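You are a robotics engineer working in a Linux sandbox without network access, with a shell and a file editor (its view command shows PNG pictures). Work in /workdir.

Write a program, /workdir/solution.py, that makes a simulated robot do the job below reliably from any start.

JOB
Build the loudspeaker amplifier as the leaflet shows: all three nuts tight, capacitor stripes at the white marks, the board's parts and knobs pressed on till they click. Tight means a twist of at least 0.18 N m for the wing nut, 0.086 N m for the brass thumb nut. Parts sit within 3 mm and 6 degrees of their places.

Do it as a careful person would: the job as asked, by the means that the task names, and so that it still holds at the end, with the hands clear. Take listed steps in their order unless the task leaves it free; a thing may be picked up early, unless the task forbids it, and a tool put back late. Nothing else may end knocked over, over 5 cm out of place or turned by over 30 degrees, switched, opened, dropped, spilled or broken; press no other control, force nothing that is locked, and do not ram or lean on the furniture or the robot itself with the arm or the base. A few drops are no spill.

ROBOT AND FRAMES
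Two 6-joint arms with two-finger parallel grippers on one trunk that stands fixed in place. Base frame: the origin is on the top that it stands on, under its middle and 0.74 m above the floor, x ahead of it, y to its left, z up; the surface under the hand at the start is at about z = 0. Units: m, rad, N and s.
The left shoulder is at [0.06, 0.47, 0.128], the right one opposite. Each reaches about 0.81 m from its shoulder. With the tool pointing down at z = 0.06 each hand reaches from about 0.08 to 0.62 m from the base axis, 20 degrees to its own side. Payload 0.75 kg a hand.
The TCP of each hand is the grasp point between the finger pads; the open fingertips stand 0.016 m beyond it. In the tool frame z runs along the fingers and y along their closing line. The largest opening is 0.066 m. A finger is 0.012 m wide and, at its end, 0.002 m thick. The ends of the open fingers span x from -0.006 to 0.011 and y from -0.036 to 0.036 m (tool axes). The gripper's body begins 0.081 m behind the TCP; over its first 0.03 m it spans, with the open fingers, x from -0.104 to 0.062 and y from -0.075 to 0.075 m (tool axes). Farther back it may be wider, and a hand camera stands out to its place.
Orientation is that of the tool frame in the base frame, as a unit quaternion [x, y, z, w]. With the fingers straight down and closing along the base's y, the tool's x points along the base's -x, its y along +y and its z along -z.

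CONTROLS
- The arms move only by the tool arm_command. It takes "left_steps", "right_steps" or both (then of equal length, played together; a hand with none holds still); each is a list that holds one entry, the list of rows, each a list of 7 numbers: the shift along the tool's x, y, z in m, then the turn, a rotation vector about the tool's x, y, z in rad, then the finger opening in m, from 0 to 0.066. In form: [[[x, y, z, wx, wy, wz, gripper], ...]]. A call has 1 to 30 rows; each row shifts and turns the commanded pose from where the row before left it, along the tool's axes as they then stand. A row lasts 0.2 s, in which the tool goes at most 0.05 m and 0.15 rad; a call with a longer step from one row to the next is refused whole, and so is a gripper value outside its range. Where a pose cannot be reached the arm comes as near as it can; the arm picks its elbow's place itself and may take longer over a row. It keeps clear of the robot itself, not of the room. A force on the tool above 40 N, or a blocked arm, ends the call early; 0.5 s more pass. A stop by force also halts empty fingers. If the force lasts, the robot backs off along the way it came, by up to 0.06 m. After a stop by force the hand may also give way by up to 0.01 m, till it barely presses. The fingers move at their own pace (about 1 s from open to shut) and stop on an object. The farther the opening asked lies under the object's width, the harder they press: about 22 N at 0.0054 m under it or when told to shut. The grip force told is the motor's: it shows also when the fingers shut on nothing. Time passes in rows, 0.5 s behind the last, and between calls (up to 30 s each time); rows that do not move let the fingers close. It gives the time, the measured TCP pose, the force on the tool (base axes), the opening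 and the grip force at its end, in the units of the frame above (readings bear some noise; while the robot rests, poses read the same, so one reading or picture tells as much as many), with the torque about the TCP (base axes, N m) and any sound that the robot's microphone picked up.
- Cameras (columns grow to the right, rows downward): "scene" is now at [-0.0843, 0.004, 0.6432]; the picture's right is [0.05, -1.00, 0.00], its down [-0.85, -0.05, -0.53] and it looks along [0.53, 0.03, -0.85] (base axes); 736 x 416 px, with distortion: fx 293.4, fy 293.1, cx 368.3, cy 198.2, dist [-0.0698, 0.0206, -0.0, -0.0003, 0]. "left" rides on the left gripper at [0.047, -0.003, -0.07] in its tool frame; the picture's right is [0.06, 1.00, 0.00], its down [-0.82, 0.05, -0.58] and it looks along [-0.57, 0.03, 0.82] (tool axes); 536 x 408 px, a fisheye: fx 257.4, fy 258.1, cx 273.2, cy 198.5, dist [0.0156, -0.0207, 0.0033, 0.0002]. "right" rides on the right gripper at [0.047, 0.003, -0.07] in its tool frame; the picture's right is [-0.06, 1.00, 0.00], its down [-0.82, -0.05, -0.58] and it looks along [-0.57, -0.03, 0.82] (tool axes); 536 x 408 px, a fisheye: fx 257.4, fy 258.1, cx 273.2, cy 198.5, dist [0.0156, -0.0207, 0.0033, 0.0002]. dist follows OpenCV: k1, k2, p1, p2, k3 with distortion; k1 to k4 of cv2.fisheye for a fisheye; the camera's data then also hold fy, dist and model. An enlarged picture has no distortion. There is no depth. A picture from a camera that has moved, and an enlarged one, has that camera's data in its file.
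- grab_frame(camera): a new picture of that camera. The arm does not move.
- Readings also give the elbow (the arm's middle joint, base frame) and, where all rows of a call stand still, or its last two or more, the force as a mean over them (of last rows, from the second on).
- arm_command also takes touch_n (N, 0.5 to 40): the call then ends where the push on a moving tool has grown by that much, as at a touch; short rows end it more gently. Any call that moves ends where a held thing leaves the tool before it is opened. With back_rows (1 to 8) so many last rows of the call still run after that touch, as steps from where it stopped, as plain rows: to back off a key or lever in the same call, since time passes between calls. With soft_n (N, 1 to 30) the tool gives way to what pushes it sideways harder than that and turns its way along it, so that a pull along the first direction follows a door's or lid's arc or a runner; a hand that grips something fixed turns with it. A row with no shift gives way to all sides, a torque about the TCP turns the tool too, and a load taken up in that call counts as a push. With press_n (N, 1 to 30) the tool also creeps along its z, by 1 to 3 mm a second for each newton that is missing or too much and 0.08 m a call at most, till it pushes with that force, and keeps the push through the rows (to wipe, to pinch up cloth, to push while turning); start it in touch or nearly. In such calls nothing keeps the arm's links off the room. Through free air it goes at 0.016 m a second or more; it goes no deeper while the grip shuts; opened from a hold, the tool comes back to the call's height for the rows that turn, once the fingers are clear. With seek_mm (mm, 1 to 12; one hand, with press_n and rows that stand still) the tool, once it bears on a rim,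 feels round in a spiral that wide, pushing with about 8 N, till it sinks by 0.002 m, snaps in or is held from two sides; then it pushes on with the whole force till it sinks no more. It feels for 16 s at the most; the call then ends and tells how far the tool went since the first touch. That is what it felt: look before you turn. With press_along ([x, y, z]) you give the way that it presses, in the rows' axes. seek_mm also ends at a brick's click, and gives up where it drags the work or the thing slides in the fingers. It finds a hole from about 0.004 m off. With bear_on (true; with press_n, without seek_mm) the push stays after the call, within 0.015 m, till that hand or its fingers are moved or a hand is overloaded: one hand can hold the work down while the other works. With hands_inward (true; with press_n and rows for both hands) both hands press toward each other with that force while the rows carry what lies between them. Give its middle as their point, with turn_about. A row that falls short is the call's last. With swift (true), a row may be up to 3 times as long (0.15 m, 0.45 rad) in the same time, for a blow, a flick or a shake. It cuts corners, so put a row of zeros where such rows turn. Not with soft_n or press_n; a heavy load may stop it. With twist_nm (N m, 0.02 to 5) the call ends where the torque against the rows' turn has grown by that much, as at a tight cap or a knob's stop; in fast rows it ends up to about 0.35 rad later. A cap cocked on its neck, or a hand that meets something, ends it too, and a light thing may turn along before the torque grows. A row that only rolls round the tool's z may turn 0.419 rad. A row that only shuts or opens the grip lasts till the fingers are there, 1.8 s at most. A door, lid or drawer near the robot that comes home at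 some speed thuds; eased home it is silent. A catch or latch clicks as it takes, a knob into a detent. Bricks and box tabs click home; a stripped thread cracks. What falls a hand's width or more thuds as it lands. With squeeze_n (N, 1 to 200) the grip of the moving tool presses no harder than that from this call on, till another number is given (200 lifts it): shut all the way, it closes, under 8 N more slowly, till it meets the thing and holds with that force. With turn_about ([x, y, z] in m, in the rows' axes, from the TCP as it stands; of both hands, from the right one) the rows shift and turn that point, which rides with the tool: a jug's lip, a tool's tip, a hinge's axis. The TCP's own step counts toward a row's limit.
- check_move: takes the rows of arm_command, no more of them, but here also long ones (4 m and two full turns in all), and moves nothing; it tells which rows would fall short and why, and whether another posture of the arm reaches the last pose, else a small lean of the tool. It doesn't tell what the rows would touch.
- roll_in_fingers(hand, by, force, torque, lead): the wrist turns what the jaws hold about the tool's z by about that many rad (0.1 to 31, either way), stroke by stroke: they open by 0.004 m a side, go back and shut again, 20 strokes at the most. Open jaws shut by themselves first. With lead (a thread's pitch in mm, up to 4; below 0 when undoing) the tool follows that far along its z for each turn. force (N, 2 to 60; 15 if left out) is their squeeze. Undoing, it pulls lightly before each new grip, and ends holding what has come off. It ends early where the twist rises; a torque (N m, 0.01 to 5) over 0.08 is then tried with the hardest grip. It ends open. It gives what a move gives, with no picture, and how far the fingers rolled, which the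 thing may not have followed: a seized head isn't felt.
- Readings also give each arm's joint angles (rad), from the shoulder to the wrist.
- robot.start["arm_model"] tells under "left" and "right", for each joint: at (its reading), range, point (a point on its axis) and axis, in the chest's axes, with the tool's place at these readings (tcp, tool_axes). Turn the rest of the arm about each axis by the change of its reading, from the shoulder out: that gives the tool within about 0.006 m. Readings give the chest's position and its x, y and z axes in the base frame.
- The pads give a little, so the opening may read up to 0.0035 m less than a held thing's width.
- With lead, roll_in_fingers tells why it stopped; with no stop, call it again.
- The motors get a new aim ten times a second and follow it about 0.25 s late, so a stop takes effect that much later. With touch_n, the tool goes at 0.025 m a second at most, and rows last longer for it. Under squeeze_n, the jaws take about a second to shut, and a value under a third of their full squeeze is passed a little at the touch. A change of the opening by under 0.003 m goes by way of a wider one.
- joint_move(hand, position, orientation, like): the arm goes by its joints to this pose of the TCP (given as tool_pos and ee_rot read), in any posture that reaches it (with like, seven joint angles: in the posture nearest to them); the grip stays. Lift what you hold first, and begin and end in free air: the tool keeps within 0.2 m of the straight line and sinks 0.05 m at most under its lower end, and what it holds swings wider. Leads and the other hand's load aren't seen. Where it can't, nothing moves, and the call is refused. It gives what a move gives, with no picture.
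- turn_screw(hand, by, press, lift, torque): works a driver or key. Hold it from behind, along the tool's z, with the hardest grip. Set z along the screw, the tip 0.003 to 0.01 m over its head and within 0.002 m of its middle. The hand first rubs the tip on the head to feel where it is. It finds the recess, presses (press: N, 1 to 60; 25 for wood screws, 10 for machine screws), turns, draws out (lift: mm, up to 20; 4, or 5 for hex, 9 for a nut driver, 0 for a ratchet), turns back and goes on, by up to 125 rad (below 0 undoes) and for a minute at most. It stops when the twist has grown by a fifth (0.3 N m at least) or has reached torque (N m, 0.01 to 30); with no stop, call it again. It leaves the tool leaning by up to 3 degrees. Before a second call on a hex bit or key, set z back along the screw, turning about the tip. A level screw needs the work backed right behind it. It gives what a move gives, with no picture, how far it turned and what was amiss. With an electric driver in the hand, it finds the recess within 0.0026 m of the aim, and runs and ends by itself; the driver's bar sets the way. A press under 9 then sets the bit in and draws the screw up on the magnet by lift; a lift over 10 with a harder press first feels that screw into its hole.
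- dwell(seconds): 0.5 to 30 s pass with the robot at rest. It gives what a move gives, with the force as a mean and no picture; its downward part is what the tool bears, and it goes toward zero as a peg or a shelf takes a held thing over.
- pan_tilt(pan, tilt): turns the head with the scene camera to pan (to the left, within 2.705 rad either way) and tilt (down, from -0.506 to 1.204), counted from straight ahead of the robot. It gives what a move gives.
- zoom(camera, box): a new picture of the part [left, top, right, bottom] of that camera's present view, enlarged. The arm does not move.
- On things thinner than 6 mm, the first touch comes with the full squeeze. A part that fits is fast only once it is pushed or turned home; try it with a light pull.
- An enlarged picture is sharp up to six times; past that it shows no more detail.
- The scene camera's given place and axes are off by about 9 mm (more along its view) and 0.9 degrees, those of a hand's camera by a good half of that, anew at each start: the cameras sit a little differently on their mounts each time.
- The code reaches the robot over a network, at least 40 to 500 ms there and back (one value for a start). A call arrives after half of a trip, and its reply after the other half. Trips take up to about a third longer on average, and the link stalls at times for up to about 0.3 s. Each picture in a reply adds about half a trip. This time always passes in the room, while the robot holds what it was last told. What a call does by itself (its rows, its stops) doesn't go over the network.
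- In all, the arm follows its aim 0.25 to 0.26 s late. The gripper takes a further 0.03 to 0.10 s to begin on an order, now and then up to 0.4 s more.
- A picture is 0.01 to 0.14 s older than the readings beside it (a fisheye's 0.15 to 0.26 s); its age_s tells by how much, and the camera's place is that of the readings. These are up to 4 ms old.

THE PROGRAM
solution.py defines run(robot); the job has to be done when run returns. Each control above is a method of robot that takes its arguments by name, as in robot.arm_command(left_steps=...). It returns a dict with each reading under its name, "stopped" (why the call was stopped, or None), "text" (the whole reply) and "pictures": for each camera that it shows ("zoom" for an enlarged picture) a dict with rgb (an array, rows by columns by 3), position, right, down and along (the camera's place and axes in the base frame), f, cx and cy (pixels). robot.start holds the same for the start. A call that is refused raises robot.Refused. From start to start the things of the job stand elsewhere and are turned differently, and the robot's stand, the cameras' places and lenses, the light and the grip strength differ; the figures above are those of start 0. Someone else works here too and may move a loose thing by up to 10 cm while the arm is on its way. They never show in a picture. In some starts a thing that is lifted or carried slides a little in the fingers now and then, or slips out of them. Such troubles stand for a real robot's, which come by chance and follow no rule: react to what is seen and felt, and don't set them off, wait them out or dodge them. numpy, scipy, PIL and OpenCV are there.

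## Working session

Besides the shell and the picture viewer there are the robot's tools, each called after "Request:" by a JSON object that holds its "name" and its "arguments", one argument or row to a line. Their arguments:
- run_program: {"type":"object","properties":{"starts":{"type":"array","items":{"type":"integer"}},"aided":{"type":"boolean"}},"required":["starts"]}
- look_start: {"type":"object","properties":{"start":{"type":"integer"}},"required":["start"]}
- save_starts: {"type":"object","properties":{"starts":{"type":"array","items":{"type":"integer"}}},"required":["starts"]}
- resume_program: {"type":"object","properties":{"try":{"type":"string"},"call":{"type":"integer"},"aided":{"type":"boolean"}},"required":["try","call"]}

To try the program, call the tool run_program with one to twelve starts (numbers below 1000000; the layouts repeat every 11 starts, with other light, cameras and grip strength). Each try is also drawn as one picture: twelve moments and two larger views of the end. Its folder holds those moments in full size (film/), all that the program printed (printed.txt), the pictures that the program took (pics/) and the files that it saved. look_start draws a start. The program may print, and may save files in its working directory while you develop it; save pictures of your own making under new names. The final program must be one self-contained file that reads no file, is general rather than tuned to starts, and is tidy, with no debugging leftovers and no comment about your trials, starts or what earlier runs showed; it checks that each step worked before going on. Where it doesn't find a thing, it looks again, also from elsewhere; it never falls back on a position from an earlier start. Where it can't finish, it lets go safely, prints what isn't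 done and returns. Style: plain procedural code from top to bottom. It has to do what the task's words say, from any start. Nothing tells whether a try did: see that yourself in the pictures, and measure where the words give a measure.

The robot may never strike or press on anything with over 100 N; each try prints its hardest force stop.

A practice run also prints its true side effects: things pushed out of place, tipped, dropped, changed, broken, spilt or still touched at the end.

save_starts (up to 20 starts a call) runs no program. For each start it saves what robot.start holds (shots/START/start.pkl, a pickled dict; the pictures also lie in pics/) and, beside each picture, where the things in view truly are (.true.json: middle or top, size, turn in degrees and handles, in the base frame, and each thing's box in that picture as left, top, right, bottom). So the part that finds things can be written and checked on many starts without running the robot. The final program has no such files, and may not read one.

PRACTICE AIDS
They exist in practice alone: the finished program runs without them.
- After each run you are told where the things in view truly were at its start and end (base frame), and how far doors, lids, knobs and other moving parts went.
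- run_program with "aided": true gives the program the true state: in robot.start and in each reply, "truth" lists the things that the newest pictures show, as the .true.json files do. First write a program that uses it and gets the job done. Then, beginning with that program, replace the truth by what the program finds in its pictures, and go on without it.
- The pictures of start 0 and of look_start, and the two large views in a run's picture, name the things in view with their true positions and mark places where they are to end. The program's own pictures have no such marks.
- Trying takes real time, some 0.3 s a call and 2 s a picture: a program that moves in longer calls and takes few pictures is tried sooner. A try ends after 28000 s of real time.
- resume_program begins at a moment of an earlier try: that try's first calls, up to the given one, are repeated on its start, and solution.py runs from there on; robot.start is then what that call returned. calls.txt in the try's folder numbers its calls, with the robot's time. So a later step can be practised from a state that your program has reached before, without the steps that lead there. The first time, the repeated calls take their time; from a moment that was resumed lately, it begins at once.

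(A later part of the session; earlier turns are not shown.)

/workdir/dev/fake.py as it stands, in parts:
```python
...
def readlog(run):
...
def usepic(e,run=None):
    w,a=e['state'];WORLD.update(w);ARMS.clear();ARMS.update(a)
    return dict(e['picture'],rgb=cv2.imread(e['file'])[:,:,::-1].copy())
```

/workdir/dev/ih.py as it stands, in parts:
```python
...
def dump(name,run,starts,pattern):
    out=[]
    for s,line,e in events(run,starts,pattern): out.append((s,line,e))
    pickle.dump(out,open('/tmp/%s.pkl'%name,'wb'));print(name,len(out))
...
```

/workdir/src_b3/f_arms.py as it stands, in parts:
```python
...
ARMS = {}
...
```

```bash
cd /workdir; cat src/j_skills.py
```

```text
# ---------------------------------------------------------------- looking closely

# How far a held part may be from where it is thought to be.
LOOKED_AT, JUST_TAKEN, PUSHED = 0.4 * MM, 1.2 * MM, 2 * MM


def around(hand, point, but=None):
    """What may hide or back a thing near this point in a hand's picture."""
    sunk = [(shape, raised(pose, -2 * MM)) for shape, pose in fixtures()[1:] + things_in_place(but)]
    return near(sunk, point, 0.05) + [fingers_of(hand)]


def look_at(hand, thing):
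    """Fits a loose thing where it is expected in a hand's picture."""
    kind, pose = thing['kind'], thing['pose']
    shape, reach = SHAPES[kind], 0.008
    picture = hand_picture(hand, corners_of(shape, pose, reach))
    middle = moved(pose, shape['centre'])
    angles = np.arange(-90, 90, 12) if kind == 'wing nut' else [0] if PARTS[kind][2] == 0 and abs(pose[2, 2]) > 0.9 else [0, -6, 6]
    poses = [nudged(pose, np.r_[0, 0, 0, 0, 0, angle]) for angle in np.radians(angles)]
    belief = spread_about(middle, pose, (6, 6, 1.2), (3, 3, 10))
    found = best_fit(picture, kind, poses, reach, belief, around(hand, middle, thing), guesses=[pose])
    note('look', kind, found['score'], found['share'], twist_between(pose, found['pose']) * 1000)  # DBG
    note_fit('look ' + kind, picture, [(shape, found['pose'])], around(hand, middle, thing))  # DBG
    return found


def look_for(hand, thing):
    """Finds a loose thing where it is expected; if that leaves doubt, in any other way in which it could lie nearby."""
    kind, expected, found = thing['kind'], thing['pose'], look_at(hand, thing)
    shape = SHAPES[kind]
    if found['score'] < (0.3 if kind in ('board', 'transformer', 'wing nut') else 0.45):
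        picture = hand_picture(hand, corners_of(shape, expected, 0.03))
        others = around(hand, moved(expected, shape['centre']), thing)
        again = fit(picture, shape, found['pose'], spread(1, 1), others, (5, 3, 2))
        thing.update(pose=None, last=expected if thing['last'] is None else thing['last'])
        reach = 0.015 if again['score'] > 0.25 else 0.11
        rivals = find_kind(picture, kind, [fingers_of(hand)], moved(expected, shape['centre']), reach + shape['size'])
        thing['pose'] = expected
        note('second look', again['score'], [(round(one['score'], 2), (twist_between(found['pose'], one['pose']) * 1000).round()) for one in rivals])  # DBG
        note_fit('second ' + kind, picture, [(shape, one['pose']) for one in rivals[:1]], others)  # DBG
        if rivals and rivals[0]['score'] > again['score'] + 0.1:
            return rivals[0]
    if found['score'] < (0.33 if kind in ('pad', 'disc') else 0.22) / (1 + misses_at(kind, expected)):
        missed(thing)
    return found


def look_in_hand(hand):
    """Fits the held part between the fingers: as it was, slid down by its weight, or tipped over between the pads."""
    held = ARMS[hand]['held']
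    shape = SHAPES[held['kind']]
    picture = hand_picture(hand, corners_of(shape, tool_pose(hand) @ held['grip'], 0.005))
    picture['gain'] = 1.4 * picture['gain']
    tool, fingers = tool_pose(hand), [fingers_of(hand)]
    pose, pads = tool @ held['grip'], moved(tool, PAD_POINT)
    rough = facing(picture, moved(pose, shape['centre']), 1.5 * shape['size'] + 0.005, min(shape['size'] / 40, 0.4 * MM))
    leans = [np.arctan2(one[2, 0], one[2, 2]) for one in (tool, held['carried'])]
    trials = [('still', 0.0, tool, (0.6, 0.15, 0.12), 0.3)]
    trials += [('slid', 0.0, tool @ about_y(lean), (held['doubt'] / MM / 3, 0.15, 4), 0.5) for lean in leans[:1 + int(abs(wrapped(leans[0] - leans[1])) > 0.3)]]
    trials += [('tipped', tip, tool, (0.6, 0.15, 2), 12) for tip in np.radians([0, -25, 25, -55, 55, -85, 85])]
    best, best_merit = pose, 0.1
    for way, tip, axes, shifts, pitch in trials:
        if way == 'tipped' and best_merit > (0.3 if tip else 0.4 if held['doubt'] < PUSHED else 1):
            continue
        belief = spread_about(pads, pose, shifts, (0.3, pitch, 0.8), axes)
        start = shift(*pads) @ frame(rotation(tip * tool[:3, 1])) @ shift(*-pads) @ pose
        found = fit(rough, shape, start, belief, fingers, (14, 10, 7, 5, 3), step=3)
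        found = fit(picture, shape, found['pose'], belief, fingers, (6, 4, 3, 2), start)
        across, _, up = (found['pose'] - pose)[:3, 3] @ axes[:3, :3]
        if way == 'still':
            merit = found['score'] * np.exp(-0.1 * (across / held['doubt']) ** 2)
        elif held['doubt'] >= PUSHED or way == 'slid' and up < 0:
            merit = found['score'] * 0.8 - 0.02
        else:
            merit = found['score'] * 0.8 - (0.1 if way == 'slid' else 0.16)
        if merit > best_merit:
            best, best_merit = found['pose'], merit
        if way != 'tipped' or best is found['pose']: note('in hand', held['kind'], way, found['score'], twist_between(held['grip'], inv(tool) @ found['pose'])[[0, 2, 4]] * 1000, 'CHOSEN' * (best is found['pose']))  # DBG
    note_fit('hand ' + held['kind'], picture, [(shape, best)], fingers)  # DBG
    held.update(grip=inv(tool) @ best, carried=tool, doubt=LOOKED_AT if best is not pose else held['doubt'])


def look_at_seat(hand, carrier, seat):
    """Where a seat is for this arm, from a wide picture of what carries it, which is known anew from that."""
    shape, pose = SHAPES[carrier], pose_of(carrier)
    point = (pose @ seat)[:3, 3]
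    picture = hand_picture(hand)
    others = [one for one in things_in_place() if one[0] is not shape] + [fingers_of(hand)] + held_by(hand)
    belief = spread_about(point, pose, (1.5, 1.5, 0.7), (0.15, 0.15, 0.5))
    found = fit(picture, shape, pose, belief, others, (12, 9, 7, 5, 3, 2))
    if found['edges'] < 0.5:
        belief = spread_about(point, pose, (8, 8, 0.7), (0.15, 0.15, 3))
        wider = fit(picture, shape, pose, belief, others, (36, 28, 20, 14, 9, 7, 5, 3, 2))
        found = wider if wider['edges'] > found['edges'] + 0.05 else found
    note('seat', carrier, found['score'], found['edges'], found['count'], twist_between(pose @ seat, found['pose'] @ seat) * 1000)  # DBG
    note_fit('seat ' + carrier, picture, [(shape, found['pose'])], others)  # DBG
    if found['edges'] < 0.2:
        raise RuntimeError(f'the {carrier} is not where it was')
    follow_fixture('chassis' if carrier == 'board' else carrier, pose @ seat, found['pose'] @ seat)
    return found['pose'] @ seat


def look_at_seated(hand, thing):
    """Finds a part's seat, and how high the part stands over it (None if the part isn't there)."""
    kind = thing['kind']
    seat = look_at_seat(hand, STEPS[kind][0], thing['seat'])
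    thing['pose'] = turned_like(seat, thing['pose']) if kind in NUTS else seat
    found = look_at(hand, thing)
    thing['pose'] = turned_like(seat, found['pose']) if kind in NUTS else seat
    sight = unit(moved(found['pose'], SHAPES[kind]['centre']) - (tool_pose(hand) @ ARMS[hand]['mount'])[:3, 3])
    off, rise = np.cross(sight, found['pose'][:3, 3] - seat[:3, 3]), np.cross(sight, UP)
    height = np.clip(off @ rise / (rise @ rise + 0.03), -3 * MM, entry_of(kind, thing['seat']))
    note('SEATED', kind, found['score'], height * 1000, norm(off - height * rise) * 1000, norm(rise), thing['fast'], tru())  # DBG
    return seat, height if found['score'] > 0.12 and norm(off - height * rise) < 3.5 * MM else None


def turned_like(pose, like):
    """The pose turned about its z so as to come nearest to another."""
    turn = pose[:3, :3].T @ like[:3, :3]
    return pose @ about_z(np.arctan2(turn[1, 0] - turn[0, 1], turn[0, 0] + turn[1, 1]))


def spun_like(kind, pose, like):
    """Of the poses that a part can't be told from, the one nearest to another."""
    if PARTS[kind][2] == 0:
        return turned_like(pose, like)
    return min((pose @ spin for spin in spins(kind)), key=lambda one: norm(twist_between(one, like)[3:]))


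# ---------------------------------------------------------------- handling a part

def grips(hand, width):
    return -4.5 * MM < ARMS[hand]['width'] - width < 2 * MM


def missed(thing):
    WORLD['misses'].append((thing['kind'], thing['pose']))
    thing['pose'] = None
    raise RuntimeError(f'the {thing["kind"]} is not where it was')


def sits_as_planned(move):
    """Looks at the held part, and tells whether it sits in the fingers nearly as the move has it."""
    thing, planned = move['thing'], inv(move['hold'])
    if ARMS[move['hand']]['width'] < SHUT:
        raise RuntimeError(f'the {thing["kind"]} has slipped out')
    look_in_hand(move['hand'])
    thing['grip'] = spun_like(thing['kind'], thing['grip'], planned)
    change = twist_between(planned, thing['grip'])
    return norm(change[:3]) < 5 * MM and norm(change[3:]) < 0.2


def take(move):
    """Picks a part up. Gives False if it lies or sits otherwise than the move was planned for."""
    hand, thing = move['hand'], move['thing']
    arm, kind = ARMS[hand], thing['kind']
    arm['opening'] = min(move['width'] + 2 * PLAY, WIDEST)
    travel(hand, raised(move['start'] @ move['hold'], HOVER), 2)
    thing.update(pose=move['start'], tries=thing['tries'] + 1)
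    thing['pose'] = pose = spun_like(kind, look_for(hand, thing)['pose'], move['start'])
    change = twist_between(move['start'], pose)
    if norm(change[:3]) > 6 * MM or norm(change[3:]) > 0.2:
        note('REPLAN', change * 1000)  # DBG
        return False
    arm['opening'] = min(move['width'] + PLAY, WIDEST)
    goal = (turned_like(pose, move['start']) if is_round(kind) else pose) @ move['hold']
    lower_onto(hand, goal, PAD_POINT, (0.022, 0.012, 0.005), 1.1 * MM)
    note('at grip', twist_between(goal, tool_pose(hand)) * 1000)  # DBG
    if norm(miss_of(tool_pose(hand), goal, PAD_POINT)[:3]) > 4.5 * MM:
        thing['tries'] += 3
        raise RuntimeError(f'the fingers do not get round the {kind}')
    grip = inv(tool_pose(hand)) @ pose
    set_grip(hand, 0.0)
    note('shut', arm['width'] * 1000, move['width'] * 1000, twist_between(goal, tool_pose(hand)) * 1000)  # DBG
    if arm['width'] < SHUT:
        missed(thing)
    if not grips(hand, move['width']):
        raise RuntimeError(f'the fingers did not close on the {kind} as they should')
    middle = moved(grip, np.array(GRIPS[kind][0]) * MM)
    grip = shift(y=-middle[1]) @ grip
    thing.update(pose=None, last=pose, grip=grip, width=move['width'], carried=goal, doubt=JUST_TAKEN)
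    arm['held'] = thing
    glide(hand, raised(goal, HOVER), 0.03, 2)
    return sits_as_planned(move)


def height_over(hand, seat):
    return (inv(seat) @ tool_pose(hand) @ ARMS[hand]['held']['grip'])[2, 3]


def bring(move, height):
    """Carries the held part to a height over its goal. Tells whether it still sits as planned."""
    travel(move['hand'], raised(move['goal'], height) @ inv(move['thing']['grip']), 2)
    return sits_as_planned(move)


def sink(hand, seat, level):
    """Lowers the held part to a level over a seat, or till it stays well behind. Gives the height that it gets to."""
    start, first = tool_pose(hand), height_over(hand, seat)
    aim = height = first
    while aim > level and height - aim < 4 * MM:
        aim = max(level, aim - (9 * MM if aim == first else 6 * MM if first - aim < 15 * MM else 12 * MM))
        glide(hand, raised(start, aim - first), 0.01, 1, bearing=True)
        height = height_over(hand, seat)
        note('sink', height * 1000, aim * 1000)  # DBG
    return height


def withdraw(hand, opening):
    """Takes the load off the hand, opens it and lifts it clear."""
    steer(hand, [ARMS[hand]['joints']])
    set_grip(hand, opening)
    glide(hand, raised(tool_pose(hand), HOVER), 0.03, 2)


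def let_go(hand):
    thing, ARMS[hand]['held'] = ARMS[hand]['held'], None
    thing['pose'] = tool_pose(hand) @ thing['grip']
    withdraw(hand, thing['width'] + 0.7 * PLAY)


def set_down(move):
    """Rests the held part on a free spot or in its slot in the tray, to be taken in another grip."""
    hand, thing, goal = move['hand'], move['thing'], move['goal']
    if not bring(move, HOVER):
        return
    if move['slot']:
        goal = look_at_seat(hand, 'small tray', inv(WORLD['small tray']) @ goal)
        if not thread_on(hand, goal, 6 * MM, ()):
            return fumble(hand)
        sink(hand, goal, -2 * MM)
    else:
        lower_onto(hand, raised(goal, 4 * MM) @ inv(thing['grip']), PAD_POINT, (0.012, 0.004), 3 * MM)
        sink(hand, frame(None, goal[:3, 3]), -3 * MM)
    let_go(hand)
    thing.update(pose=goal if move['slot'] else shift(*(thing['pose'] - goal)[:2, 3]) @ goal, fumbles=0)
    thing['pose'] = look_for(hand, thing)['pose']


def lay_down(hand):
    """Puts the held part on the nearest free spot in whatever way it hangs."""
    thing = ARMS[hand]['held']
    shape = SHAPES[thing['kind']]
    for spot in sorted(free_spots(shape['size'], room(thing)), key=lambda spot: norm(spot - tool_pose(hand)[:3, 3])):
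        pose = about_z(np.arctan2(*(spot - SHOULDERS[hand])[1::-1])) @ about_y(np.pi)
        lowest = min(moved(pose @ thing['grip'], shape['point'])[:, 2].min(), -0.017)
        pose = shift(*spot - [*moved(pose @ thing['grip'], shape['centre'])[:2], lowest]) @ pose
        if within_limits(hand, joints_for(hand, raised(pose, HOVER))):
            travel(hand, raised(pose, HOVER))
            sink(hand, frame(None, (pose @ thing['grip'])[:3, 3]), -2 * MM)
            let_go(hand)
            thing.update(pose=None, last=thing['pose'], fumbles=0)
            return


def entry_of(kind, seat):
    """How far over its seat a part meets its guide; the plain studs are shorter than the threaded ones."""
    plain = kind == 'spacer' and (seat[0, 3] - BOARD_MIDDLE * MM) * seat[1, 3] < 0
    return (STEPS[kind][2] - 4 * plain) * MM


def offer(hand, seat, entry):
    """Lowers the held part onto the guide that begins so high over a seat. Gives the height that it gets to."""
    thing = ARMS[hand]['held']
    foot = moved(thing['grip'], (0, 0, SHAPES[thing['kind']]['low'][2]))
    lower_onto(hand, raised(seat, entry + 2.5 * MM) @ inv(thing['grip']), foot, (0.016, 0.009, 0.004), 0.7 * MM)
    note('offered', twist_between(seat, tool_pose(hand) @ thing['grip']) * 1000)  # DBG
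    height = sink(hand, seat, entry - 5.5 * MM)
    note('sunk', (inv(seat) @ tool_pose(hand) @ thing['grip'])[:3, 3] * 1000)  # DBG
    return height


def thread_on(hand, seat, entry, offers=OFFERS):
    """Offers the held part to its bolt, stud or slot, and feels for it once the plain offers are used up. Tells whether it is on."""
    held = ARMS[hand]['held']
    outward, sideways = np.array([*offers, (-1.5, 0)][min(held['fumbles'], len(offers))]) * MM
    away = unit((seat[:3, 3] - SHOULDERS[hand]) * [1, 1, 0])
    height = offer(hand, shift(*outward * away + sideways * np.cross(UP, away)) @ seat, entry)
    if height > entry - 2.5 * MM and held['fumbles'] >= len(offers):
        press(hand, 5, 3, seek_mm=3)
        note('sought', (inv(seat) @ tool_pose(hand) @ held['grip'])[:3, 3] * 1000)  # DBG
        if height_over(hand, seat) < entry - 2.5 * MM and offers:
            held['doubt'] = PUSHED
            look_in_hand(hand)
    place = inv(seat) @ tool_pose(hand) @ held['grip']
    return place[2, 3] < entry - 2.5 * MM and place[2, 2] > 0.95 and norm(place[:2, 3]) < max(4.5 * MM, 0.3 * SHAPES[held['kind']]['size'])


def click_on(hand, seat, entry):
    """Presses the held part on till it clicks, feeling for its holes if it stays on their rims. Tells whether it clicked."""
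    WORLD['clicked'] = False
    offer(hand, seat, entry)
    for force, feel in ((6, False), (6, True), (10, False)):
        if not WORLD['clicked']:
            press(hand, force, 3 if feel else 10, **{'seek_mm': 4} if feel else {})
            thing = ARMS[hand]['held']  # DBG
            note('pressed', force, feel, (inv(seat) @ tool_pose(hand) @ thing['grip'])[:3, 3] * 1000)  # DBG
            if not WORLD['clicked']: snap(hand, 'pressed ' + thing['kind'], corners_of(SHAPES[thing['kind']], seat, 0.012))  # DBG
    return WORLD['clicked']


def fumble(hand):
    """Lifts a part that did not go on, for another try."""
    note('FUMBLE')  # DBG
    thing = ARMS[hand]['held']
    thing.update(fumbles=thing['fumbles'] + 1, doubt=PUSHED)
    steer(hand, [ARMS[hand]['joints']])
    glide(hand, raised(tool_pose(hand), 0.025), 0.03)


def put_on(move):
    """Puts the held part on its seat and lets go; a nut gets its first turn."""
    hand, thing = move['hand'], move['thing']
    kind, carrier = thing['kind'], STEPS[thing['kind']][0]
    entry, clicks = entry_of(kind, move['seat']), carrier == 'board'
    if not bring(move, entry + 0.022):
        return
    seat = pose_of(carrier) @ move['seat'] if kind == 'board' else look_at_seat(hand, carrier, move['seat'])
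    if not (click_on if clicks else thread_on)(hand, seat, entry):
        return fumble(hand)
    thing.update(seat=move['seat'], hand=hand, fast=0, felt=True, done=clicks,
                 over=inv(WORLD['chassis']) @ raised(seat @ inv(thing['grip']), HOVER))
    if kind in NUTS:
        joints, point = ARMS[hand]['joints'], moved(thing['grip'], (0, 0, 0))
        place = moved(tool_pose(hand), point)
        stroke(hand, raised(tool_pose(hand), -5 * MM), point, place, joints[5], min(joints[5] + 4, 2.1))
    elif not clicks:
        thing['fast'] = int(sink(hand, seat, -2 * MM) < 2.5 * MM)
    let_go(hand)
    thing['pose'] = turned_like(pose_of(carrier) @ move['seat'], thing['pose']) if kind in NUTS else pose_of(carrier) @ move['seat']
    if clicks: snap(hand, 'done ' + kind, corners_of(SHAPES[kind], seat, 0.012))  # DBG


# ---------------------------------------------------------------- turning a nut

def twist(hand, reply):
    return -read_pose(reply, hand)[:3, 2] @ reply[hand + '_wrist_torque']


def rolled_to(hand, pose, point, place, angle):
    """The readings for a pose with the hand rolled to an angle, and a point of it brought over a place by the wrist."""
    joints = np.r_[joints_for(hand, pose)[:5], angle]
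    return by_wrist(hand, joints, point, np.r_[(place - moved(tool_pose(hand, joints), point))[:2], 0])


def stroke(hand, pose, point, place, start, end):
    """Rolls the hand from one angle to another about a point of it, which stays over a place, or till the twist grows."""
    angles = np.linspace(start, end, int(abs(end - start) / 0.142) + 2)[1:]
    for part in np.array_split(angles, (len(angles) + 29) // 30):
        reply = steer(hand, [rolled_to(hand, pose, point, place, angle) for angle in part], twist_nm=0.1)
        if reply['stopped']:
            break
    return reply


def stroke_start(hand, pose, length, thing):
    """The wrist's reading from which strokes of this length have the most room."""
    angles = np.arange(-2.55, 2.81, 0.1) - ARMS[hand]['offsets'][5]
    joints = np.c_[np.tile(joints_for(hand, pose)[:5], (len(angles), 1)), angles]
    gap = gaps(hand, joints, BODY_BALLS, room(thing))[1][:, :len(BODY_BALLS)].min(1)
    starts = angles[angles + length + 0.7 < angles[-1]]
    rooms = [gap[(angles > start - 0.3) & (angles < start + length + 0.7)].min() for start in starts]
    note('stroke room', max(rooms) * 1000)  # DBG
    return starts[np.argmax(np.array(rooms) - 1e-4 * starts)]


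def tighten(hand, kind):
    """Turns on in small steps while the twist is high. Tells whether the nut is tight."""
    enough, slipping = NUTS[kind][2:]
    readings = []
    while len(readings) < 50 and ARMS[hand]['joints'][5] + ARMS[hand]['offsets'][5] < 2.9 and ARMS[hand]['width'] > 0.009:
        readings.append(twist(hand, roll(hand, 0.025, 2)))
        if readings[-1] > enough - 0.04:
            readings += [twist(hand, roll(hand, 0, 1)) for _ in range(3)]
        note('tighten', readings[-1], ARMS[hand]['joints'][5] * 1000, ARMS[hand]['width'] * 1000)  # DBG
        if len(readings) > 3 and np.mean(readings[-4:]) > enough or len(readings) > 15 and np.mean(readings[-12:]) > slipping:
            return True
        if len(readings) > 4 and np.mean(readings[-5:]) < 0.085:
            break
    return False


def screw_down(hand, thing, seat, height):
    """Comes down on a nut that is on its thread, runs it down stroke by stroke and tightens it.

    The trim makes up for the arm's drift from its command, and the pull of the gripped nut tells where that truly is.
    """
    arm, kind = ARMS[hand], thing['kind']
    pitch, length = NUTS[kind][:2]
    opening = max(GRIPS[kind][1]) * MM + 1.2 * PLAY
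    lean, trim, pulled = WORLD['chassis'] @ thing['over'], np.zeros(3), np.zeros(3)
    lean = shift(*-moved(lean, PAD_POINT * UP)) @ lean
    start = stroke_start(hand, shift(*moved(seat, (0, 0, 0.007))) @ lean, length, thing)
    wings = arm['joints'][5] + heading(inv(tool_pose(hand)) @ thing['pose'])
    for count in range(20):
        begin = start + ((wings - start + 0.3) % np.pi - 0.3) * (kind == 'wing nut')
        place = moved(seat, (0, 0, max(height + 0.006, 0.0075))) + pulled
        pose = shift(*place + trim * UP) @ lean
        set_grip(hand, opening)
        if count == 0:
            roll(hand, begin - arm['joints'][5], int(abs(begin - arm['joints'][5]) / 0.4) + 1)
            lower_onto(hand, tool_pose(hand, rolled_to(hand, pose, PAD_POINT, place, begin)), PAD_POINT, (0.022, 0.012, 0.005), 1.1 * MM)
        else:
            stroke(hand, pose, PAD_POINT, place + trim, arm['joints'][5], begin)
        for _ in range(4):
            miss = place - moved(tool_pose(hand), PAD_POINT)
            note('regrip', miss * 1000, trim * 1000, pulled * 1000, (begin - arm['joints'][5]) * 1000)  # DBG
            trim = np.clip(trim + 0.6 * miss, -0.012, 0.012)
            pose = shift(*place + trim * UP) @ lean
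            if norm(miss[:2]) < 2 * MM and abs(miss[2]) < 2.5 * MM and abs(begin - arm['joints'][5]) < 0.1:
                break
            steer(hand, [rolled_to(hand, pose, PAD_POINT, place + trim, begin)] * 2)
        free = moved(tool_pose(hand), PAD_POINT)
        set_grip(hand, 0.0)
        thing['felt'] = arm['width'] > (min(GRIPS[kind][1]) - 3) * MM
        if not thing['felt']:
            raise RuntimeError(f'the fingers slip off the {kind}')
        reply = stroke(hand, pose, PAD_POINT, place + trim, begin, start + length)
        note('turn', begin, arm['joints'][5], 'w', arm['width'] * 1000, 'twist', twist(hand, reply), 'h', height * 1000, (place - moved(tool_pose(hand), PAD_POINT)) * 1000, reply['stopped'])  # DBG
        wings = arm['joints'][5]
        height -= (wings - begin) * pitch * MM / (2 * np.pi)
        pulled = np.clip(0.85 * pulled + 0.45 * (moved(tool_pose(hand), PAD_POINT) - free), -0.004, 0.004) * [1, 1, 0]
        if (reply['stopped'] or twist(hand, reply) > 0.1) and tighten(hand, kind):
            thing['fast'] += 1
            break
        if reply['stopped']:
            trim[:] = 0
    withdraw(hand, opening)
```

```bash
cd /workdir; cat dev/w2.py; cat dev/fake.py; cat dev/dbg.py; ls runs | sed 's/_start.*//' | sort | uniq -c | tail -12
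```

```text
exec(open('dev/fake.py').read())
ims=[]
for s in sys.argv[1:]:
    L=readlog('024_start'+s)
    for e in [e for e in L if e['what']=='picture' and e['tag']=='right'][:2]:
        m=usepic(e);m['pose']=ARMS['right']['mount'];sh,_=fingers_of('right')
        ims.append(draw(m,[(sh,np.eye(4))],crop=False,size=600))
show(ims,4,1800)
exec(open('dev/lab.py').read())
def note_call(*a): pass
def note_picture(*a): pass
def note_fit(*a): pass
def checkpoint(*a): pass
def ideal_arms():
    for hand in SHOULDERS:
        m=frame(np.array([[0.06*(1 if hand=='left' else -1),1,0],[-0.82,0.05*(1 if hand=='left' else -1),-0.58],[-0.57,0.03*(1 if hand=='left' else -1),0.82]]).T,(0.047,0,-0.07));u,_,v=np.linalg.svd(m[:3,:3]);m[:3,:3]=u@v
        ARMS[hand]={'mount':m,'told mount':m,'base':np.eye(4),'offsets':np.zeros(6),'tool':np.eye(4),'way':np.zeros(6),'opening':WIDEST,'width':WIDEST,'held':None,'views':[]}
        ARMS[hand]['joints']=joints_for(hand,rest_pose(hand))
def layouts(S=range(22,33)):
    for s in S:
        WORLD.clear();WORLD.update(pickle.load(open('dev/world_%d.pkl'%s,'rb')));ideal_arms();[t.setdefault('tries',0) for t in WORLD['things']];yield s
def readlog(run):
    d=sorted(glob.glob('/workdir/runs/%s*'%run))[-1];L=[]
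    with open(d+'/log.pkl','rb') as f:
        while True:
            try: L.append(pickle.load(f))
            except EOFError: break
    files=sorted(f for f in glob.glob(d+'/pics/*.png') if not f.split('/')[-1].startswith('000'))
    files=sorted(files,key=lambda f:int(f.split('/')[-1].split('_')[0]));files=files[-max([e.get('pic',0) for e in L]+[1]):]
    for e in L:
        if e['what']=='picture': e['file']=files[e['pic']-1]
    return L
def usepic(e,run=None):
    w,a=e['state'];WORLD.update(w);ARMS.clear();ARMS.update(a)
    return dict(e['picture'],rgb=cv2.imread(e['file'])[:,:,::-1].copy())

# ---- development helpers (never part of the final file)
import pickle, time, os, copy
np.set_printoptions(precision=2, suppress=True, linewidth=200)
DBG = dict(calls=0, pics=0, time=0.0, t0=time.time(), truth=None)
def _txt(a):
    if isinstance(a, (float, np.floating)): return '%.3g' % a
    return str(a)
def note(*a):
    with open('notes.txt', 'a') as f: f.write('[%d p%d %.0fs %.0fm] ' % (DBG['calls'], DBG['pics'], DBG['time'], (time.time() - DBG['t0']) / 60) + ' '.join(_txt(x) for x in a) + '\n')
def _dump(x):
    with open('log.pkl', 'ab') as f: pickle.dump(x, f)
def note_call(control, arguments, reply):
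    DBG['calls'] += 1; DBG['time'] = reply.get('time', DBG['time']); DBG['pics'] += len(reply.get('pictures') or {})
    if 'sound' in reply['text'].lower() or 'click' in reply['text'] or 'heard' in reply['text']: note('SOUND', [l for l in reply['text'].split('\n') if not l.startswith(('left', 'right', 'chest', 'head', 'time'))])
    if reply.get('truth') is not None: DBG['truth'] = reply['truth']
    _dump(dict(what='call', n=DBG['calls'], pic=DBG['pics'], control=control, arguments=arguments,
               reply={k: v for k, v in reply.items() if k != 'pictures' and (k != 'truth' or reply.get('pictures'))},
               tools={h: tool_pose(h) for h in ARMS}))
def _state(full=False):
    arms = {h: {k: v for k, v in a.items() if full or k not in ('lens', 'views')} for h, a in ARMS.items()}
    world = {k: v for k, v in WORLD.items() if k != 'robot' and (full or k not in ('scene lens', 'bench', 'obstacles'))}
    if full:
        for d, k in [(a, 'lens') for a in arms.values()] + [(world, 'scene lens')]:
            if k in d: d[k] = dict(d[k], rgb=np.zeros(d[k]['rgb'].shape[:2] + (0,), 'u1'))
    return world, arms
def note_picture(tag, picture):
    _dump(dict(what='picture', tag=tag, n=DBG['calls'], pic=DBG['pics'], picture={k: v for k, v in picture.items() if k != 'rgb'}, state=_state()))
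def checkpoint(tag='', *extra):
    with open('state_%04d.pkl' % DBG['calls'], 'wb') as f: pickle.dump((_state(True), DBG['calls'], extra), f)
    note('CHECKPOINT', tag)
def restore(robot, path):
    (world, arms), DBG['calls'], *extra = pickle.load(open(path, 'rb'))
    WORLD.update(world, robot=robot); ARMS.update(arms); take_readings(robot.start)
    for a in ARMS.values(): a.setdefault('aim', np.eye(4)); a.setdefault('loaded', False)
    WORLD.setdefault('misses', []); WORLD.setdefault('clicked', False); WORLD.setdefault('dice', np.random.default_rng(0))
    for t in WORLD['things']: t.setdefault('seat', None); t.setdefault('fumbles', 0); t.setdefault('last', WORLD['mat'])
    return extra[0] if extra else None
def note_fit(tag, picture, things, others=()):
    im = np.ascontiguousarray(picture['rgb'][:, :, ::-1])
    for i, (s, T) in enumerate(things):
        e = outline(picture, s, T, [t for j, t in enumerate(things) if j != i] + list(others), 6)
        if len(e['spot']) == 0: continue
        off, m = match_edges(picture, e, 2)
        for p, a, b in zip(e['spot'], off, m):
            cv2.circle(im, tuple(int(v) for v in p * 8), 7, (0, 255, 0) if abs(a) < 1 and b > 0.3 else (255, 0, 255), -1, cv2.LINE_AA, 3)
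    cv2.putText(im, '%d %s' % (DBG['calls'], tag), (4, 18), 0, 0.6, (0, 255, 255), 2)
    os.makedirs('fits', exist_ok=True)
    cv2.imwrite('fits/%04d_%s.jpg' % (DBG['calls'], tag.replace(' ', '_')), im)
def note_scene(picture):
    os.makedirs('fits', exist_ok=True)
    cv2.imwrite('fits/%04d_scene.jpg' % DBG['calls'], picture['rgb'][:, :, ::-1])
    _dump(dict(what='scene', n=DBG['calls'], picture={k: v for k, v in picture.items() if k != 'rgb'}, state=_state()))
def crashed(troubles):
    import traceback
    note('CRASH', traceback.format_exc().replace('\n', ' | ')[-900:])
    if troubles > 5: raise RuntimeError('crashes')
    return True
def overtime():
    late = time.time() - DBG['t0'] > 60 * CAP_MIN
    if late: note('OVERTIME')
    return late
def give_up(kind):
    note('GIVE UP', kind)
    for h, a in ARMS.items():
        if a['held'] and a['width'] > SHUT and a['held']['seat'] is None: lay_down(h)
    for t in WORLD['things']:
        if t['seat'] is not None and not t['done']: t['done'] = True
    if kind == 'board': raise RuntimeError('no board')
    recover(kind)
    return True
CAP_MIN = 105
      3 012
      1 013
      1 015
      1 016
      1 017
      1 018
      1 019
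      1 020
     11 021
     11 022
      2 023
     12 024
```

```bash
cd /workdir; cat dev/lab.py dev/xp.py dev/v1.py dev/sub.py dev/par.sh
```

```text
import sys,os,time,pickle,glob
sys.path.insert(0,'/workdir/dev')
for _f in sorted(glob.glob('/workdir/src/*.py')): exec(compile(open(_f).read(),_f,'exec'))
exec(open('/workdir/dev/load.py').read())
from mont import mont
np.set_printoptions(precision=3,suppress=True,linewidth=170)
def topic(p,gain=(1,1,1)):
    return dict(rgb=p['rgb'],f=p['f'],centre=np.array([p['cx'],p['cy']]),pose=frame(np.array([p['right'],p['down'],p['along']]).T@np.eye(3),p['position']),gain=np.array(gain,'f')/255)
def ortho(p):
    u,_,v=np.linalg.svd(p['pose'][:3,:3]);p['pose'][:3,:3]=u@v;return p
def draw(pic,things,scale=1,others=(),crop=True,step=3,margin=1.15,size=None):
    E=[outline(pic,s,T,[t for j,t in enumerate(things) if j!=i]+list(others),step) for i,(s,T) in enumerate(things)]
    im=pic['rgb'][:,:,::-1];o=np.zeros(2,int)
    sp=np.vstack([e['spot'] for e in E])
    if crop and len(sp):
        c=(sp.min(0)+sp.max(0))/2;h=(sp.max(0)-sp.min(0))/2*margin+6
        if size: h[:]=h.max()
        o=np.maximum(c-h,0).astype(int);e=(c+h).astype(int);im=im[o[1]:e[1],o[0]:e[0]]
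    if size: scale=size/max(im.shape[:2])
    im=cv2.resize(im,None,fx=scale,fy=scale,interpolation=cv2.INTER_CUBIC if scale>1 else cv2.INTER_AREA)
    for e in E:
        if len(e['spot'])==0: continue
        off,m=match_edges(pic,e,2)
        for s,a,b in zip((e['spot']-o+0.5)*scale-0.5,off,m):
            cv2.circle(im,tuple(int(v) for v in s*8),7,(0,255,0) if abs(a)<1 and b>0.3 else (255,0,255),-1,cv2.LINE_AA,3)
    return im
def show(ims,cols=3,w=1800): mont(ims,'/workdir/pics/a.png',cols,w)
def rdpose(r,h):
    from scipy.spatial.transform import Rotation as Ro
    return frame(Ro.from_quat(r[h+'_ee_rot']).as_matrix(),r[h+'_tool_pos'])

from scipy.spatial import cKDTree
def fitdims(build,par,views,free=None,rounds=(6,4,3,2,2),prior=1.5,verbose=True,step=3):
    """views: dicts pic,pose,belief,others,w,key (views with one key share the pose)"""
    par=dict(par);free=list(par) if free is None else free;p0=dict(par);n=len(free);G={}
    for i,v in enumerate(views): v.setdefault('exp',v['pose'].copy());G.setdefault(v.get('key',i),[]).append(v)
    mk=lambda p,v:build(p,v) if build.__code__.co_varnames[1:2]==("v",) else build(p)
    for span in rounds:
        cache={};data=[]
        for g in G.values():
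            rows=[]
            for v in g:
                ck=v.get('w')
                if ck not in cache: cache[ck]=mk(par,v),[mk(dict(par,**{k:par[k]+1e-5}),v) for k in free]
                sh,D=cache[ck];pic=v['pic']
                e=outline(pic,sh,v['pose'],v.get('others',()),step);v['score']=0
                if len(e['spot'])<8: continue
                off,m=match_edges(pic,e,span);v['score']=np.mean(m/(1+(off/1.2)**4))
                eye=moved(inv(v['pose']),pic['pose'][:3,3])
                def loc(s):
                    l=s['point'];side=s['side'][:,None];away=(eye-l)*[1,1,0];sh_=np.minimum(s['radius'][s['owner'],None]*abs(side)/norm(away,axis=1)[:,None],1)
                    return l+sh_**2*away+side*sh_*np.sqrt(1-sh_**2)*np.cross(UP,away)
                L=loc(sh);idx=cKDTree(L).query(e['local'])[1]
                Jp=edge_slopes(pic,moved(v['pose'],e['local']),e['normal'],v['pose'][:3,3])
                Jd=np.array([(Jp[:,:3]*((loc(d)[idx]-L[idx])@v['pose'][:3,:3].T)).sum(1)/1e-5 if len(d['point'])==len(L) else 0*off for d in D]).reshape(n,len(off)).T
                rows.append(np.c_[Jp,Jd,off,m])
            if rows: data.append([g,np.vstack(rows),np.zeros(6)])
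        d=np.zeros(n)
        for sc in(span,span/2,span/3,span/4):
            A=np.eye(n)/prior**2;b=np.array([p0[k]-par[k] for k in free])/prior**2;keep=[]
            for g,R,x in data:
                v=g[0];Jp,Jd,off,m=R[:,:6],R[:,6:-2],R[:,-2],R[:,-1];w=m/(1+((off-Jp@x-Jd@d)/sc)**2)**2
                Hp=inv(Jp.T*w@Jp+v['belief']);X=Jd.T*w@Jp;gp=Jp.T@(w*off)+v['belief']@twist_between(v['pose'],v['exp'])
                A+=Jd.T*w@Jd-X@Hp@X.T;b+=Jd.T@(w*off)-X@Hp@gp;keep.append((Hp,X,gp))
            d=np.linalg.solve(A,b)
            for dat,(Hp,X,gp) in zip(data,keep): dat[2]=Hp@(gp-X.T@d)
        for k,x in zip(free,d): par[k]+=x
        for g,R,x in data:
            for v in g: v['pose']=nudged(v['pose'],x)
    sd=np.sqrt(np.diag(inv(A)))
    if verbose: print(' '.join('%s=%.2f(%.2f)'%(k,par[k],s) for k,s in zip(free,sd)),'| score %.2f'%np.mean([v['score'] for v in views]))
    return par
def note(*a): NOTES.append(a)
NOTES=[]
def scenes(S=range(22,33)):
    for s in S:
        L,P=loadrun('010_start%d'%s);m=ortho(topic(mosaic([getpic(e) for e in P[1:17]])));yield s,m,L[-1]['truth']

TN = ['wing']
def tru():
    return [(x['name'][:12], x['centre'], x['foot_top_z'], x['yaw'], x['tilt']) for x in DBG['truth'] or [] if any(n in x['name'] for n in TN)]
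def snap(hand, tag, points=None):
    p = hand_picture(hand, points); note_fit(tag, p, [])
    note('truth', tag, tru())
def say(r, hand, tag=''):
    t = [l for l in r['text'].split('\n') if not l.startswith(('left', 'right', 'chest', 'head', 'time'))]
    T = tool_pose(hand)
    note(' ', tag, 'xyz', T[:3, 3] * 1000, 'q6 %.3f w %.1f' % (ARMS[hand]['joints'][5], ARMS[hand]['width'] * 1000), 'F', r[hand + '_ft_force'], 'Tz %.3f' % (read_pose(r, hand)[:3, 2] @ r[hand + '_wrist_torque']), r['stopped'], t)
    return r
exec(open('dev/fake.py').read())
def loadstate(run,n=None):
    fs=sorted(glob.glob('/workdir/runs/%s*/state_*.pkl'%run))
    f=fs[-1] if n is None else [f for f in fs if int(f[-8:-4])<=n][-1]
    (w,a),c,extra=pickle.load(open(f,'rb'));WORLD.clear();WORLD.update(w);ARMS.clear();ARMS.update(a);return c
if __name__=='__main__' and sys.argv[0].endswith('v1.py'):
  for s in (113,114,115):
    loadstate('021_start%d'%s)
    for h in ARMS:
        q=ARMS[h]['joints'];c,g=gaps(h,q[None],hand_balls(WIDEST),room(None,0.0))
        print(s,h,q,tool_pose(h)[:3,3],'gap',g.min(),len(ARMS[h]['views']),ARMS[h]['offsets'])
def sub(f,*pairs):
    s=open(f).read()
    for a,b in zip(pairs[::2],pairs[1::2]):
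        assert s.count(a)==1,(f,a[:60],s.count(a))
        s=s.replace(a,b)
    open(f,'w').write(s)
def between(f,a,b,new):
    s=open(f).read();i=s.index(a);j=s.index(b,i+1) if b else len(s)
    open(f,'w').write(s[:i]+new+s[j:])
#!/bin/sh
export OMP_NUM_THREADS=1 OPENBLAS_NUM_THREADS=1
python3 $1 22 23 24 25 26 > /tmp/a.txt 2>&1 & python3 $1 27 28 29 30 31 32 > /tmp/b.txt 2>&1; wait; cat /tmp/a.txt /tmp/b.txt | sed 's/array//g; s/np.int64//g; s/np.float[0-9]*//g'
```

```bash
cd /workdir; cat > dev/m9.py <<'EOF'
exec(open('dev/fake.py').read())
out=[]
for d in sorted(glob.glob('runs/02[124]_start*')):
    run=d.split('/')[1];L=readlog(run)
    for h in ('left','right'):
        E=[e for e in L if e['what']=='picture' and e['tag']==h][:3]
        P=[]
        for e in E[:2]:
            m=usepic(e);P.append((m,ARMS[h]['width']))
        usepic(E[2]);out.append((run,h,P,ARMS[h]['told mount'],ARMS[h]['mount']))
pickle.dump(out,open('/tmp/mounts.pkl','wb'))
print(len(out),out[0][2][0][0]['rgb'].shape,out[0][2][0][0]['f'])
EOF
python3 dev/m9.py; grep -h " mount " runs/02[124]_start*/notes.txt | awk '{print $7}' | sort -n | tr '\n' ' '; python3 dev/w2.py 137 135
```

```text
0.22 0.59 0.69 0.7 0.7 0.72 0.73 0.75 0.76 0.78 0.79 0.8 0.8 0.8 0.8 0.81 0.81 0.81 0.81 0.82 0.82 0.82 0.83 0.83 0.85 0.85 0.85 0.86 0.86 0.86 0.87 0.87 0.87 0.87 0.87 0.89 0.89 0.89 0.89 0.89 0.89 0.9 0.9 0.9 0.91 0.91 0.92 0.92 0.92 0.93 0.94 0.94 0.94 0.95 0.95 0.95 0.95 0.95 0.95 0.95 0.96 0.96 0.96 0.97 0.97 0.97 Traceback (most recent call last):
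  File "/workdir/dev/m9.py", line 10, in <module>
    usepic(E[2]);out.append((run,h,P,ARMS[h]['told mount'],ARMS[h]['mount']))
           ~^^^
IndexError: list index out of range
```

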